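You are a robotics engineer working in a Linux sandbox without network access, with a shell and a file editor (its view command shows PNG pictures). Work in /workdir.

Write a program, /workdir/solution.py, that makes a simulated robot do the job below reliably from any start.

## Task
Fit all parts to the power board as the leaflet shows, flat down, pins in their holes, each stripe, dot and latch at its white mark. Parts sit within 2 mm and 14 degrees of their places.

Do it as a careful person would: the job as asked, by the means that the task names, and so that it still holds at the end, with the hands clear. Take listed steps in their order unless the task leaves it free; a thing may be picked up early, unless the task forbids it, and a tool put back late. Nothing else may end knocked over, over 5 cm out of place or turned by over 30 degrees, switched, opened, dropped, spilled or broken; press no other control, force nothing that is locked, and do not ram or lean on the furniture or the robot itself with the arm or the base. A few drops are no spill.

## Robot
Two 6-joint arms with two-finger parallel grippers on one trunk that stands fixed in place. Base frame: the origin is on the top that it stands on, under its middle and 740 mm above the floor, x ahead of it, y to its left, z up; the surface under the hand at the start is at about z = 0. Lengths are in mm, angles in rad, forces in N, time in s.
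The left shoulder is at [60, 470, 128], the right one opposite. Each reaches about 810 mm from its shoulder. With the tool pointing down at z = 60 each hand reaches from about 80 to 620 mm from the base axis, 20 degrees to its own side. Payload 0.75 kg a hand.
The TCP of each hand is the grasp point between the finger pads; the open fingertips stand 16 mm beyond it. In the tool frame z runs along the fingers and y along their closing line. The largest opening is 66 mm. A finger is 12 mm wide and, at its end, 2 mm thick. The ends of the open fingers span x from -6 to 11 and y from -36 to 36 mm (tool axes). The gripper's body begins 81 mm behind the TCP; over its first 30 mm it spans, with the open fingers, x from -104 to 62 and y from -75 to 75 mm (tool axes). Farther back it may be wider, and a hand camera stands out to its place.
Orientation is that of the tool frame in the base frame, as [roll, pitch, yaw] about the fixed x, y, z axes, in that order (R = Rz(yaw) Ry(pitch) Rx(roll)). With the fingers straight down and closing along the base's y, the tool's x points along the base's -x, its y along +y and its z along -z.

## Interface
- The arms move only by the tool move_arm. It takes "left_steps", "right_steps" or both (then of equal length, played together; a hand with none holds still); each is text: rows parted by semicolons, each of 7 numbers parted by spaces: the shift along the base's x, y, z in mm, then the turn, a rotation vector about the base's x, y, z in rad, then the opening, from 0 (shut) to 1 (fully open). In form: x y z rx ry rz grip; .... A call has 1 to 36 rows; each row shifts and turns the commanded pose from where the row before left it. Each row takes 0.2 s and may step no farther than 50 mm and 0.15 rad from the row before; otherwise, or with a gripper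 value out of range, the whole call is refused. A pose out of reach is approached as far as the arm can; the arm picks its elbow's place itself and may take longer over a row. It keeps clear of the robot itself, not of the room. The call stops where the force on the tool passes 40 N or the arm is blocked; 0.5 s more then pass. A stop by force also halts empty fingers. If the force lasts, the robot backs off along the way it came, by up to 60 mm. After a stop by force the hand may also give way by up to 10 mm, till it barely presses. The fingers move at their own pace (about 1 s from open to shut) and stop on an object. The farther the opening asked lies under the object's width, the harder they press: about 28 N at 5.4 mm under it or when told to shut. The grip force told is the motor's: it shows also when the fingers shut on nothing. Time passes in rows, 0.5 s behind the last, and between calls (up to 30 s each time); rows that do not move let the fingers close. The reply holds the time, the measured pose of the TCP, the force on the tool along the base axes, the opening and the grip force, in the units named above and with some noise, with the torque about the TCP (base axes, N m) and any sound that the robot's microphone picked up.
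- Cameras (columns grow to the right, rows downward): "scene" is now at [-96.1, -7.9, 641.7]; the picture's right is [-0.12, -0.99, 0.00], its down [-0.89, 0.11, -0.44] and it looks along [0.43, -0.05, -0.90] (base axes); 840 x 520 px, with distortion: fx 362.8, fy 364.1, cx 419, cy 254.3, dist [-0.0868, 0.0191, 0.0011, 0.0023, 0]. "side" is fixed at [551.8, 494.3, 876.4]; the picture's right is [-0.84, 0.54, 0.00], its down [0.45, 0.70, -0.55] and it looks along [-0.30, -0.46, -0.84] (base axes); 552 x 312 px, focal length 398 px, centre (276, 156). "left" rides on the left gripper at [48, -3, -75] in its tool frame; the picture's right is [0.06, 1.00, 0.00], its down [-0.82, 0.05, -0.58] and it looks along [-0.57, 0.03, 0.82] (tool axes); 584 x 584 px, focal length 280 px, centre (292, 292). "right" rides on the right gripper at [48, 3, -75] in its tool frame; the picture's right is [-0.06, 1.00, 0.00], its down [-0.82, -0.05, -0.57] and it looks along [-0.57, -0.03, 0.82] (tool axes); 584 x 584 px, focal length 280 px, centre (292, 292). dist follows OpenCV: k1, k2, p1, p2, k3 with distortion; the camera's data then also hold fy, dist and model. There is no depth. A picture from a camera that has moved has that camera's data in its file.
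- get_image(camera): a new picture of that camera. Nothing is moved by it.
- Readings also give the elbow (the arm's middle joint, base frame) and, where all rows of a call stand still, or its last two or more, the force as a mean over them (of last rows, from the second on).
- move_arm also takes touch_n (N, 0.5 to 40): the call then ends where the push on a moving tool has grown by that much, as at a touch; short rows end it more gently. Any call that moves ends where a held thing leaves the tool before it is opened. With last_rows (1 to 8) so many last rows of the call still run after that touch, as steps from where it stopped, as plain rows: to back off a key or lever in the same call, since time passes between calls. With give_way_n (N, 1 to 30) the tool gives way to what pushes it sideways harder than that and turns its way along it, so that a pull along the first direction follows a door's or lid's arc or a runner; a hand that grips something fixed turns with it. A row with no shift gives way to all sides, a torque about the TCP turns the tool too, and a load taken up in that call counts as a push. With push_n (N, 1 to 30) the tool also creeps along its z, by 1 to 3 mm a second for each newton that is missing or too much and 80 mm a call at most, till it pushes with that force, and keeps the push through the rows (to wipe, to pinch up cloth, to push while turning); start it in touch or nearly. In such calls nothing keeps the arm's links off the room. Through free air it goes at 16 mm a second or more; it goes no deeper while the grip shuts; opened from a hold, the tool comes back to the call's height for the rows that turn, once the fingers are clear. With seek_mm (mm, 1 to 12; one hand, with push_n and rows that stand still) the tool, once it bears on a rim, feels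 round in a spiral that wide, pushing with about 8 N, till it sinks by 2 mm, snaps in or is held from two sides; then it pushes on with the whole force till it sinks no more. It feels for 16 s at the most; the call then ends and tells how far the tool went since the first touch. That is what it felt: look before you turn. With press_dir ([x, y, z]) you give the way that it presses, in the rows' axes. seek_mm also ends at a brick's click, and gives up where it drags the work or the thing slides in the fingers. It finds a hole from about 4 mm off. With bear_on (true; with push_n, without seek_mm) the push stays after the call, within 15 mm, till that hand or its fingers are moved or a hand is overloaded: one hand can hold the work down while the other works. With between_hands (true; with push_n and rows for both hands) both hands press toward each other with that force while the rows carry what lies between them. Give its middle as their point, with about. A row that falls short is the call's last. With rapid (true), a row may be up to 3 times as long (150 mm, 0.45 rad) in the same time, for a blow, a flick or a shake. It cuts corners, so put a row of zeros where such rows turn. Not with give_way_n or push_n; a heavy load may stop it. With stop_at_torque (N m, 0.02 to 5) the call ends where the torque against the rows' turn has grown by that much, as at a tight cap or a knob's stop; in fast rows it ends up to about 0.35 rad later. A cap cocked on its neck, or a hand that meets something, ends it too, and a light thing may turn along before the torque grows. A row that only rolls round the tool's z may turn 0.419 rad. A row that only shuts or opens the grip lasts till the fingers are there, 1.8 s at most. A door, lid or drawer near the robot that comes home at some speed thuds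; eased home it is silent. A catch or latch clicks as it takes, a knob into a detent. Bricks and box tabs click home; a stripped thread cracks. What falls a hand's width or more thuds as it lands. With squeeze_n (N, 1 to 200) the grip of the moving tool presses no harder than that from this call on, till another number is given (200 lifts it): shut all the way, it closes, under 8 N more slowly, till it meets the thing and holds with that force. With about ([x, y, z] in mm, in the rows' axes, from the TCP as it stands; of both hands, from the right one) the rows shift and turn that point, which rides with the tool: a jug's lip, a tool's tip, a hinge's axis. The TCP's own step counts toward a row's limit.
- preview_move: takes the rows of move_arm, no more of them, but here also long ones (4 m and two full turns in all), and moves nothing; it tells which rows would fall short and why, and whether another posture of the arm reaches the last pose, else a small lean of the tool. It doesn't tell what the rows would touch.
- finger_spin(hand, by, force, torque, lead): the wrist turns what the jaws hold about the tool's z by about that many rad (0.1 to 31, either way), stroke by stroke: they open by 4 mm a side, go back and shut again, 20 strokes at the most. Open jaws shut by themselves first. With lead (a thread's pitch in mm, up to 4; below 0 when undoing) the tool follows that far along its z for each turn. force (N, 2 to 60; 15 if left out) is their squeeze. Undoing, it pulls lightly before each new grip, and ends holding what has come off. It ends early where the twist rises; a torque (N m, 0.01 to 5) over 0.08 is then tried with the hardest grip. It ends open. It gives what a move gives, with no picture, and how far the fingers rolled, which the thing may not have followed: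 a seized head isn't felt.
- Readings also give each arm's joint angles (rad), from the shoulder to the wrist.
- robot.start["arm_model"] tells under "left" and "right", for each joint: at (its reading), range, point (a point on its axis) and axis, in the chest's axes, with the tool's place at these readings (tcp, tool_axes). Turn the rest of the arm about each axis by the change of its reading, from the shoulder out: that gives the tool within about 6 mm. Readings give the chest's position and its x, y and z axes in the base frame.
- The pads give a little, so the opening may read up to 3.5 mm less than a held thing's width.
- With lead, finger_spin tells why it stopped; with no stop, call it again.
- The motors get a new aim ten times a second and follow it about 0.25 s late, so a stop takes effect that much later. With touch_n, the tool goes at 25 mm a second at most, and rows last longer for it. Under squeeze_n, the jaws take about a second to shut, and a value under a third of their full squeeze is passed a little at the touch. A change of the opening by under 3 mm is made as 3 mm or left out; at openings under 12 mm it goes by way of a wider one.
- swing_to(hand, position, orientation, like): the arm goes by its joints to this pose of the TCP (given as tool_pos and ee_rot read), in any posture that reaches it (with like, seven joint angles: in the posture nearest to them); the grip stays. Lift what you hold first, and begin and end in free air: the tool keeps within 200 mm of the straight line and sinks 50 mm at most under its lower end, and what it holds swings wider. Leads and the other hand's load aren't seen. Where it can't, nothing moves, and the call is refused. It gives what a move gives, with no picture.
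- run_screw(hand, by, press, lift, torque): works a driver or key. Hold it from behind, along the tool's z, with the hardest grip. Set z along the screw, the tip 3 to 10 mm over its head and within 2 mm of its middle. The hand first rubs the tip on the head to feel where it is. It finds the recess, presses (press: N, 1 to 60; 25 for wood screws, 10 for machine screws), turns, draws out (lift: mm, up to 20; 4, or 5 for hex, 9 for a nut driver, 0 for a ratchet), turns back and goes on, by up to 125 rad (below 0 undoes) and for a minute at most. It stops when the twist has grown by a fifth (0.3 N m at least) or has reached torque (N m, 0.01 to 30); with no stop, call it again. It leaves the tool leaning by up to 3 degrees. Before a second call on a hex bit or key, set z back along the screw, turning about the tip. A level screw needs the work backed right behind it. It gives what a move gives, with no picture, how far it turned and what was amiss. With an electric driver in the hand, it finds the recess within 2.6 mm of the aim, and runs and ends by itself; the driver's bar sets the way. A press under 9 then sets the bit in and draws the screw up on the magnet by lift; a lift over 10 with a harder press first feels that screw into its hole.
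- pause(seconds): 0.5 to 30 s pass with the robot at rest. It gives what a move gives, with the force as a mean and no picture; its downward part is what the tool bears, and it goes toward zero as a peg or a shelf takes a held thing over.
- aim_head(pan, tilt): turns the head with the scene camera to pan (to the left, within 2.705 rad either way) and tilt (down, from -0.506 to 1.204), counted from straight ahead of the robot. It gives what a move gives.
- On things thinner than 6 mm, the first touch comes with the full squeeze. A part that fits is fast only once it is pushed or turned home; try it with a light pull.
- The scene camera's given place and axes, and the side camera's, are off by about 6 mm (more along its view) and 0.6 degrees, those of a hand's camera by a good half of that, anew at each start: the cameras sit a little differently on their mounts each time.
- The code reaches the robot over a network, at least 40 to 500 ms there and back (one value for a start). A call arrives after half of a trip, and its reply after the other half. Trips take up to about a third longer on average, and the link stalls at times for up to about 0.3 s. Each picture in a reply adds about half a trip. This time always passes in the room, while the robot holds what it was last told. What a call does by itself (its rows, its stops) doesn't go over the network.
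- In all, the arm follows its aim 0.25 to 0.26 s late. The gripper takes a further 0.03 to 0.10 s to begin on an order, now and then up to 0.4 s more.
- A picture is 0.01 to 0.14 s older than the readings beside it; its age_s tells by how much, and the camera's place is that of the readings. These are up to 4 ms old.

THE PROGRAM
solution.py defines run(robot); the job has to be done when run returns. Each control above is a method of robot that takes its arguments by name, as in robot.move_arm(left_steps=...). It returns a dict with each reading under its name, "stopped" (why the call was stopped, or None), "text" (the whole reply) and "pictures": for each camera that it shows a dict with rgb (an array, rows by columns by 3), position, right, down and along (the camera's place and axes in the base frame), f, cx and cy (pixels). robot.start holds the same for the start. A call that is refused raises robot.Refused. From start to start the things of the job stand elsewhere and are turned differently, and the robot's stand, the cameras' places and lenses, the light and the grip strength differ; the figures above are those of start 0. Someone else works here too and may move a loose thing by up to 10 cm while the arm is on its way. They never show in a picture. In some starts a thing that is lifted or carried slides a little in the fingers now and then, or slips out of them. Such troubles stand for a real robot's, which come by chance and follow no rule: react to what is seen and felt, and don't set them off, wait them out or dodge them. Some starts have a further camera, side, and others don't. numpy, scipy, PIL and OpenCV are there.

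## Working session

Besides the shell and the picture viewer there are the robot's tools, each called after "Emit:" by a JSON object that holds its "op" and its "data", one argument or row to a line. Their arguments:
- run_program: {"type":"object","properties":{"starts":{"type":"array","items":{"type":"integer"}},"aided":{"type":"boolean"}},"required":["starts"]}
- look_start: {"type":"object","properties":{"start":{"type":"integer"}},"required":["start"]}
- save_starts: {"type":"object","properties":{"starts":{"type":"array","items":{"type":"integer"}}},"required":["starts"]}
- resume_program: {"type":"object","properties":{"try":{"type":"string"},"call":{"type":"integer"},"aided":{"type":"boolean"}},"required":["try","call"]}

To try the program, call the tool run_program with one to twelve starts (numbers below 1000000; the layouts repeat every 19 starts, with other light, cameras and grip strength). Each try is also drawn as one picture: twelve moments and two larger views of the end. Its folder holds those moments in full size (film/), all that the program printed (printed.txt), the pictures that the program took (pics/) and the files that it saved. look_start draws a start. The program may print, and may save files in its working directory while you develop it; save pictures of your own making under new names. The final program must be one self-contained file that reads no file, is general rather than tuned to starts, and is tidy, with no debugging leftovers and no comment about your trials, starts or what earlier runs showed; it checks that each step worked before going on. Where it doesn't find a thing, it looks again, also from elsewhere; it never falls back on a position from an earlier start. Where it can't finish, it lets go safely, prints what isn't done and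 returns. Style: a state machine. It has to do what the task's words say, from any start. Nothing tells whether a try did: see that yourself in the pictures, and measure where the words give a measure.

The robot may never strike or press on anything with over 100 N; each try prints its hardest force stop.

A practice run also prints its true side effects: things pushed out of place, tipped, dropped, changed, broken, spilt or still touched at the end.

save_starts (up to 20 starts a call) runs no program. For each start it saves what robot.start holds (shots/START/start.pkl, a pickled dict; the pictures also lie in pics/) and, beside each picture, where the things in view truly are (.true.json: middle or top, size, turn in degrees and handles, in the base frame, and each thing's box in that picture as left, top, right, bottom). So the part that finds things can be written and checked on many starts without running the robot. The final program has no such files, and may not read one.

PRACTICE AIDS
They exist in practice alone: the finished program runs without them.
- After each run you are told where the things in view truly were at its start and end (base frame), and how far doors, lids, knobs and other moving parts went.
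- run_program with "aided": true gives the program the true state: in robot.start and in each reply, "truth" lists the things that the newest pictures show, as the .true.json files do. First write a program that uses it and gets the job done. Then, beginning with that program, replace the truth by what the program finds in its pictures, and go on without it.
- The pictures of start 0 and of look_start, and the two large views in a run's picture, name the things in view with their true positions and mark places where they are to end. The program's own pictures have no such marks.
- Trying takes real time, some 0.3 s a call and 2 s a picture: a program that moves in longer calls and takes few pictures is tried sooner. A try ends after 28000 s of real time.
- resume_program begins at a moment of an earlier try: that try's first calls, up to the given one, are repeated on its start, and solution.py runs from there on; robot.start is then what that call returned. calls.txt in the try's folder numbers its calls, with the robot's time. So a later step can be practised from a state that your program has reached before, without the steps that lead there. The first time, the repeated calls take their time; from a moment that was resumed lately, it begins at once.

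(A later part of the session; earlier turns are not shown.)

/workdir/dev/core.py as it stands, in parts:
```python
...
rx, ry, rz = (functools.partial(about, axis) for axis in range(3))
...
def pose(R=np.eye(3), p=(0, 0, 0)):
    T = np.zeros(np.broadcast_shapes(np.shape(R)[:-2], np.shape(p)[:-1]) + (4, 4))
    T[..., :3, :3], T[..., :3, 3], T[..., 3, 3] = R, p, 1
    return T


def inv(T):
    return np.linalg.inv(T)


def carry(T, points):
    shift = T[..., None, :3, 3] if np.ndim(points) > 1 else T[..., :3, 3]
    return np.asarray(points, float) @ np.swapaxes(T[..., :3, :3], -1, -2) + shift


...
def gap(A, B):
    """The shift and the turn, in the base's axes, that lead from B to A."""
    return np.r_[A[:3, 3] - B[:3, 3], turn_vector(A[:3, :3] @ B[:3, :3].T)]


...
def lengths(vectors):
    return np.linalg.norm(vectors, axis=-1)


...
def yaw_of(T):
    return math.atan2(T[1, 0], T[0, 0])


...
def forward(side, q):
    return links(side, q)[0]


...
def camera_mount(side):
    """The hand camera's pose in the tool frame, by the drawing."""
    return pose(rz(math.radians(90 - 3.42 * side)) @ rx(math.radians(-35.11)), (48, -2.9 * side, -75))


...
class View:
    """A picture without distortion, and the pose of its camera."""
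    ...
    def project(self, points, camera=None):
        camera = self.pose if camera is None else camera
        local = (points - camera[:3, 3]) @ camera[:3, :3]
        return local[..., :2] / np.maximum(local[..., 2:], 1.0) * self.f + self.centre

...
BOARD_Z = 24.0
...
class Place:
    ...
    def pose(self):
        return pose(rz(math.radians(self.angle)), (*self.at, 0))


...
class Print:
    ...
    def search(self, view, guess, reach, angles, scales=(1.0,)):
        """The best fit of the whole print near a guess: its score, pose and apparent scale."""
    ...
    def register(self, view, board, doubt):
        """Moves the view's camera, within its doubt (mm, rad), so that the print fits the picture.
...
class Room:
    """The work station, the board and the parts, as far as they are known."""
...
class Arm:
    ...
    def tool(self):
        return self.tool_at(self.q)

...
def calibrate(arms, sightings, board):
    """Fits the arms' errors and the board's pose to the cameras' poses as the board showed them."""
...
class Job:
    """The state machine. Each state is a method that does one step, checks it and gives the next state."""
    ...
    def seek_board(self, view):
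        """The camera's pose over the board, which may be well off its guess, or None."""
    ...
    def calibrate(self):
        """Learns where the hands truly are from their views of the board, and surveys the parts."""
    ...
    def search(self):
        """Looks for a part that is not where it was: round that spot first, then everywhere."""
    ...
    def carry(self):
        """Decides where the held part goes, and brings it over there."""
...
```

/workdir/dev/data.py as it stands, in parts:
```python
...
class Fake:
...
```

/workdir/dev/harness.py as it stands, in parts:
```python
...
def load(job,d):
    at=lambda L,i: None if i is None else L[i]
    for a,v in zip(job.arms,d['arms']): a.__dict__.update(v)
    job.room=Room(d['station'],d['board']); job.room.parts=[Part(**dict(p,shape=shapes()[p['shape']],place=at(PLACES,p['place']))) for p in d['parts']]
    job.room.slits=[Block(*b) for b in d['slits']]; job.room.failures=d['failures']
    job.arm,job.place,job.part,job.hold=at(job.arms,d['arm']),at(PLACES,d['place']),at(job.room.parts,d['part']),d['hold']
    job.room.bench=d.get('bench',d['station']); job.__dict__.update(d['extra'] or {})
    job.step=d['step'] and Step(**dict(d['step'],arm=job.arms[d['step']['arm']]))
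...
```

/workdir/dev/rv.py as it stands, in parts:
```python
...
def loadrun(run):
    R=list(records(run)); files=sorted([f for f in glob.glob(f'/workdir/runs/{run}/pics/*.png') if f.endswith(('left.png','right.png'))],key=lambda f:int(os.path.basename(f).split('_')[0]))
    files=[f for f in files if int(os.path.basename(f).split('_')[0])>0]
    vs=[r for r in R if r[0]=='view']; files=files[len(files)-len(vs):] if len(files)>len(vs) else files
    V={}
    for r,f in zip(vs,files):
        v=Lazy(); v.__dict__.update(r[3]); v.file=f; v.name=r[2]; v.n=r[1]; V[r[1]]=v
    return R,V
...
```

View /workdir/tmp/a.png

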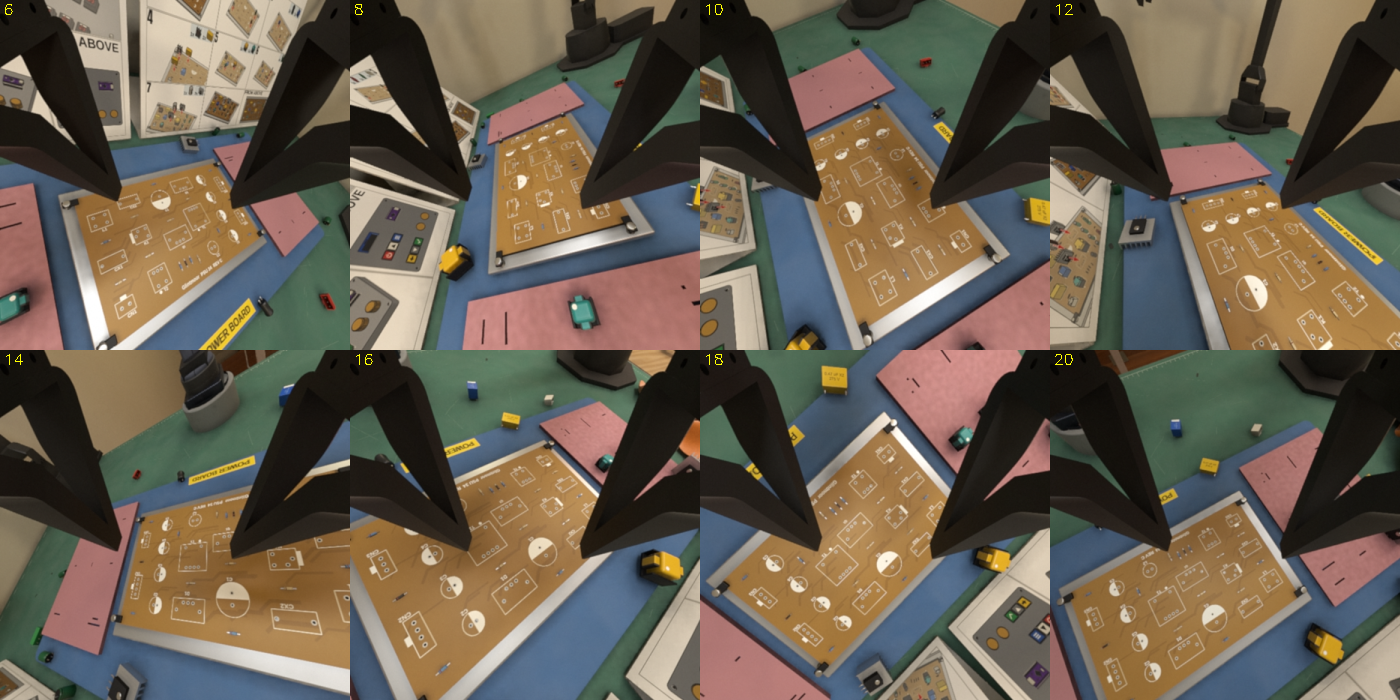

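```bash
cd /workdir/dev; export PYTHONPATH=.:$PYTHONPATH; cat > ../tmp/q5.py <<'E'
from rv import *
for run in sys.argv[1:]:
  R,V=loadrun(run); st=pickle.load(open('/workdir/shots/0/start.pkl','rb')); job=Job(Fake(st))
  import json
  board=pose(rz(-np.pi/2),(310,10,24)); job.room=Room(pose(p=(310,10,0)),board)
  for n in sorted(V)[:7]:
    v=V[n]; v.pose=v.told.copy(); told=v.pose
    sc,found,scale=job.print.search(v, board, 60, np.radians(np.arange(-9, 10, 3)), (0.88, 0.94, 1, 1.06, 1.13))
    found[:3, 3] = told[:3, 3] + (found[:3, 3] - told[:3, 3]) / scale
    v.pose = board @ inv(found) @ told; out=[]
    om=job.print.marks
    def m(*a):
        r=om(*a); out.append(len(r[0])); return r
    job.print.marks=m
    p,px=job.print.register(v,board,(20,.1)); job.print.marks=om
    j=json.load(open(v.file[:-3]+'json'))
    print(run,n,'%.2f'%sc,scale,out,len(p),'%.2f'%(lengths(v.project(carry(board,p))-px).mean() if len(p) else 0),gap(v.pose,told)*[1,1,1,57,57,57],v.f,v.centre)
print(j)
E
python3 ../tmp/q5.py 025_start38 025_start48 025_start47
```

```text
025_start38 6 0.89 1 [17, 17, 88, 89] 89 0.15 [ 1.64  3.69  0.83 -0.3   1.19  1.31] 279.6 [291.5 291.5]
025_start38 8 0.87 1 [16, 16, 62, 61] 61 0.20 [ 3.03  4.95 -3.03 -0.86  1.62  1.51] 279.6 [291.5 291.5]
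025_start38 10 0.87 1 [16, 16, 99, 100] 100 0.14 [ 3.56  6.93 -1.47 -0.85  1.25  1.54] 279.6 [291.5 291.5]
025_start38 12 0.80 1 [12, 12, 71, 71] 71 0.15 [ 0.97  4.29 -2.39  0.15  1.4   0.87] 279.6 [291.5 291.5]
025_start38 14 0.69 1 [12, 12, 73, 74] 74 0.17 [ 6.86  1.22 -2.94 -0.16  2.83  1.39] 279.6 [291.5 291.5]
025_start38 16 0.80 1 [13, 14, 89, 88] 88 0.14 [ 6.19  2.08 -1.07 -0.31  1.56  1.65] 279.6 [291.5 291.5]
025_start38 18 0.87 1 [15, 15, 97, 97] 97 0.13 [ 9.03  1.06  0.01 -0.04  1.63  2.05] 279.6 [291.5 291.5]
025_start48 6 0.87 0.94 [17, 17, 104, 105] 105 0.11 [-0.33  4.4   6.17 -1.21  1.59  3.29] 279.6 [291.5 291.5]
025_start48 8 0.80 0.94 [16, 16, 79, 80] 80 0.15 [-1.32  2.35  3.54 -2.55  1.79  3.48] 279.6 [291.5 291.5]
025_start48 10 0.83 0.94 [16, 15, 97, 96] 96 0.11 [ 0.49  3.58  4.28 -2.3   0.61  3.19] 279.6 [291.5 291.5]
025_start48 12 0.80 0.94 [12, 12, 81, 81] 81 0.12 [ 2.43  3.97  3.28 -0.84  1.18  3.04] 279.6 [291.5 291.5]
025_start48 14 0.66 0.94 [12, 12, 74, 75] 75 0.15 [ 4.41  1.64  6.96 -1.82  2.25  3.6 ] 279.6 [291.5 291.5]
025_start48 16 0.87 0.94 [16, 16, 103, 103] 103 0.12 [ 2.36 -1.77  5.14 -1.98  0.44  3.53] 279.6 [291.5 291.5]
025_start48 18 0.76 1 [14, 15, 93, 93] 93 0.12 [ 0.07 -2.68  6.81 -2.5   1.68  3.32] 279.6 [291.5 291.5]
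025_start47 6 0.89 1 [17, 17, 105, 105] 105 0.11 [-6.64 -2.06 -4.9  -0.71 -1.51  0.8 ] 279.6 [291.5 291.5]
025_start47 8 0.74 1 [14, 14, 86, 86] 86 0.11 [-7.15 -2.16 -5.27 -1.58 -1.28 -0.18] 279.6 [291.5 291.5]
025_start47 10 0.73 1 [14, 14, 89, 89] 89 0.10 [-6.37 -6.35 -0.19 -1.69 -1.02  0.01] 279.6 [291.5 291.5]
025_start47 12 0.73 1 [15, 15, 90, 90] 90 0.11 [-3.58 -6.1  -1.07 -0.51 -1.32  1.39] 279.6 [291.5 291.5]
025_start47 14 0.85 1.06 [16, 16, 98, 97] 97 0.14 [-5.34 -7.36 -0.94 -1.95 -1.   -0.06] 279.6 [291.5 291.5]
025_start47 16 0.82 1 [16, 16, 103, 103] 103 0.10 [-0.3  -2.39 -0.42  0.14 -1.26  1.45] 279.6 [291.5 291.5]
025_start47 18 0.76 1 [12, 12, 87, 87] 87 0.10 [-1.   -4.88 -0.24 -0.98 -1.56  0.89] 279.6 [291.5 291.5]
{'position': [333.4, 83.4, 217.2], 'right': [-0.8576, -0.4087, 0.3121], 'down': [-0.354, 0.9095, 0.218], 'along': [-0.3729, 0.0765, -0.9247], 'f': 279.6, 'cx': 292.0, 'cy': 292.0, 'age_s': 0.029}
```

```bash
cd /workdir/dev; export PYTHONPATH=.:$PYTHONPATH; cat > ../tmp/q6.py <<'E'
from rv import *
import json
np.set_printoptions(precision=2,suppress=True,linewidth=200)
for run in sys.argv[1:]:
  R,V=loadrun(run); st=pickle.load(open('/workdir/shots/0/start.pkl','rb')); job=Job(Fake(st))
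  f=sorted(glob.glob(f'/workdir/runs/{run}/pics/*scene.png'))[1 if glob.glob(f'/workdir/runs/{run}/pics/000_scene.png') else 0]; j=json.load(open(f[:-3]+'json')); j['rgb']=cv2.imread(f)[:,:,::-1]; view=View(j)
  score, board, _ = job.print.search(view, pose(p=(310, 0, BOARD_Z)), 180, np.radians(np.arange(0, 360, 4)))
  print(f,score,board[:3,3],np.degrees(yaw_of(board))); job.room=Room(pose(p=(310,10,0)),board); S=[]
  for n in sorted(V)[:14]:
    v=V[n]; v.pose=v.tool@job.arms[0].mount if 0 else v.pose; cam=job.seek_board(v)
    if cam is None: print(n,'none'); continue
    S.append((job.arms[0],v.q,cam)); job.room.board,m=calibrate(job.arms,S,job.room.board); print(n,m.round(1),job.room.board[:2,3],'%.1f'%np.degrees(yaw_of(job.room.board)), 'told-fk',gap(v.told,forward(1,v.q)@camera_mount(1))*[1,1,1,57,57,57])
  print(job.arms[0].errors*np.r_[1,1,1,57,57,57,[57]*6,1,1,1,57,57,57])
E
python3 ../tmp/q6.py 025_start38 025_start48 | cut -c1-220
```

```text
/workdir/runs/025_start38/pics/004_scene.png 0.9213098287582397 [309.37  17.99  24.  ] -87.99999999999999
6 [0.] [303.91   5.07] -91.1 told-fk [-0. -0. -0.  0.  0. -0.]
8 [0.2 0.2] [302.12  10.84] -90.2 told-fk [ 0.  0. -0.  0.  0.  0.]
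10 [1.1 3.7 1.5] [305.49   7.  ] -90.2 told-fk [ 0. -0. -0. -0.  0.  0.]
12 [3.5 2.8 3.  3.9] [308.95   5.1 ] -89.8 told-fk [-0.  0. -0.  0.  0.  0.]
14 [ 3.5  4.8  2.   4.4 11.5] [308.9    4.75] -89.7 told-fk [0. 0. 0. 0. 0. 0.]
16 [8.2 3.1 1.8 5.3 9.2 0.4] [309.16   7.18] -89.8 told-fk [ 0. -0. -0. -0.  0.  0.]
18 [6.1 2.5 3.1 8.5 8.9 3.8 4.2] [306.68   8.09] -90.1 told-fk [ 0. -0. -0. -0.  0.  0.]
20 [6.6 2.2 3.4 8.  9.  4.4 3.8 8.8] [306.59   8.09] -90.1 told-fk [ 0.  0. -0.  0.  0.  0.]
22 [ 7.8  2.3  3.6  5.5 10.2  4.4  5.   8.3  4.1] [307.95   6.94] -90.0 told-fk [ 0. -0.  0. -0. -0. -0.]
24 [ 8.1  2.   4.1  6.1 10.4  4.   5.   8.2  3.9  4.6] [307.47   6.78] -90.0 told-fk [-0. -0.  0.  0.  0. -0.]
26 [ 7.3  2.7  4.5  6.9 10.9  4.2  4.6  8.   4.   4.   1.7] [307.07   6.65] -90.1 told-fk [-0.  0. -0.  0.  0. -0.]
28 [ 7.3  2.   4.5  7.  10.2  3.8  4.5  8.5  4.5  4.4  2.3  2.5] [306.95   6.54] -90.1 told-fk [ 0.  0.  0.  0.  0. -0.]
30 [7.4 2.1 4.4 7.1 9.6 3.7 4.4 8.8 5.  4.5 2.4 2.3 5.3] [306.84   6.85] -90.0 told-fk [ 0.  0.  0. -0. -0.  0.]
32 [ 7.3  1.8  4.6  6.8 10.4  3.6  5.   8.4  4.4  4.4  2.1  2.6  5.9  4.8] [307.1    6.47] -90.1 told-fk [ 0.  0. -0.  0.  0.  0.]
[ 0.   -0.   -5.59  0.57  0.72 -0.   -0.   -0.9  -0.3   0.82  0.84  1.16  2.06 -0.04  1.18  0.13 -0.36 -0.02]
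/workdir/runs/025_start48/pics/005_scene.png 0.926073431968689 [310.52  14.99  24.  ] -91.99999999999999
6 [0.] [300.45   2.7 ] -92.9 told-fk [ 0.  0. -0.  0.  0. -0.]
8 [0.2 0.2] [307.18   8.35] -90.5 told-fk [ 0.  0. -0.  0.  0. -0.]
10 [0.7 6.  1.2] [309.72   5.62] -90.5 told-fk [ 0.  0. -0.  0.  0. -0.]
12 [1.8 6.1 2.2 1.6] [312.22   3.89] -90.1 told-fk [-0.  0. -0.  0.  0.  0.]
14 [2.  6.8 3.6 1.7 3.8] [311.63   3.34] -90.0 told-fk [-0. -0.  0. -0. -0. -0.]
16 [3.  5.8 4.  0.9 5.5 6.7] [311.82   3.51] -90.1 told-fk [-0.  0. -0.  0. -0. -0.]
18 [3.7 5.5 4.7 2.3 2.7 9.8 1.1] [311.22   4.13] -90.3 told-fk [ 0.  0. -0. -0. -0.  0.]
20 [3.7 5.  4.8 2.4 3.4 9.8 1.4 3.9] [311.47   4.97] -90.4 told-fk [ 0.  0. -0.  0.  0.  0.]
22 [3.9 5.7 4.4 2.  4.2 9.5 2.5 2.9 6.1] [311.45   5.35] -90.4 told-fk [-0. -0.  0.  0.  0.  0.]
24 [5.1 6.  4.3 1.1 5.2 9.8 2.8 2.2 5.5 4. ] [311.89   5.82] -90.4 told-fk [ 0.  0. -0.  0.  0. -0.]
26 [5.1 5.1 4.8 1.5 5.3 9.9 2.3 2.4 6.1 4.  3.6] [312.08   6.03] -90.4 told-fk [-0. -0. -0.  0.  0. -0.]
28 [5.3 5.3 5.2 1.7 5.8 9.8 2.5 2.2 5.8 3.6 3.1 5.2] [312.01   6.45] -90.4 told-fk [-0. -0.  0. -0.  0. -0.]
30 [5.4 5.  5.6 1.9 5.8 9.7 2.4 2.3 6.  3.7 2.9 5.  7. ] [311.95   6.63] -90.4 told-fk [-0. -0.  0. -0. -0. -0.]
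32 [5.4 4.8 5.2 1.7 5.7 9.8 2.  2.7 6.3 3.8 3.  5.5 7.2 5.7] [312.01   6.45] -90.4 told-fk [ 0. -0.  0.  0. -0.  0.]
[-0.    0.   -4.87  0.44  0.84  0.    0.   -0.72 -0.72  1.12 -0.32  2.7   3.43  3.31 -4.88  0.01  0.07 -0.05]
```

```bash
cd /workdir; wc -l src/*.py; ls runs | tail -15
```

```text
    17 src/00_head.py
   175 src/10_geometry.py
   219 src/20_board.py
   248 src/30_parts.py
    53 src/35_colours.py
   301 src/40_vision.py
   145 src/45_room.py
   294 src/50_arm.py
   167 src/55_survey.py
   253 src/60_plan.py
   575 src/70_job.py
  2447 total
022_start37
023_start27
024_start0
025_start38
025_start39
025_start40
025_start41
025_start42
025_start43
025_start44
025_start45
025_start46
025_start47
025_start48
025_start49
```

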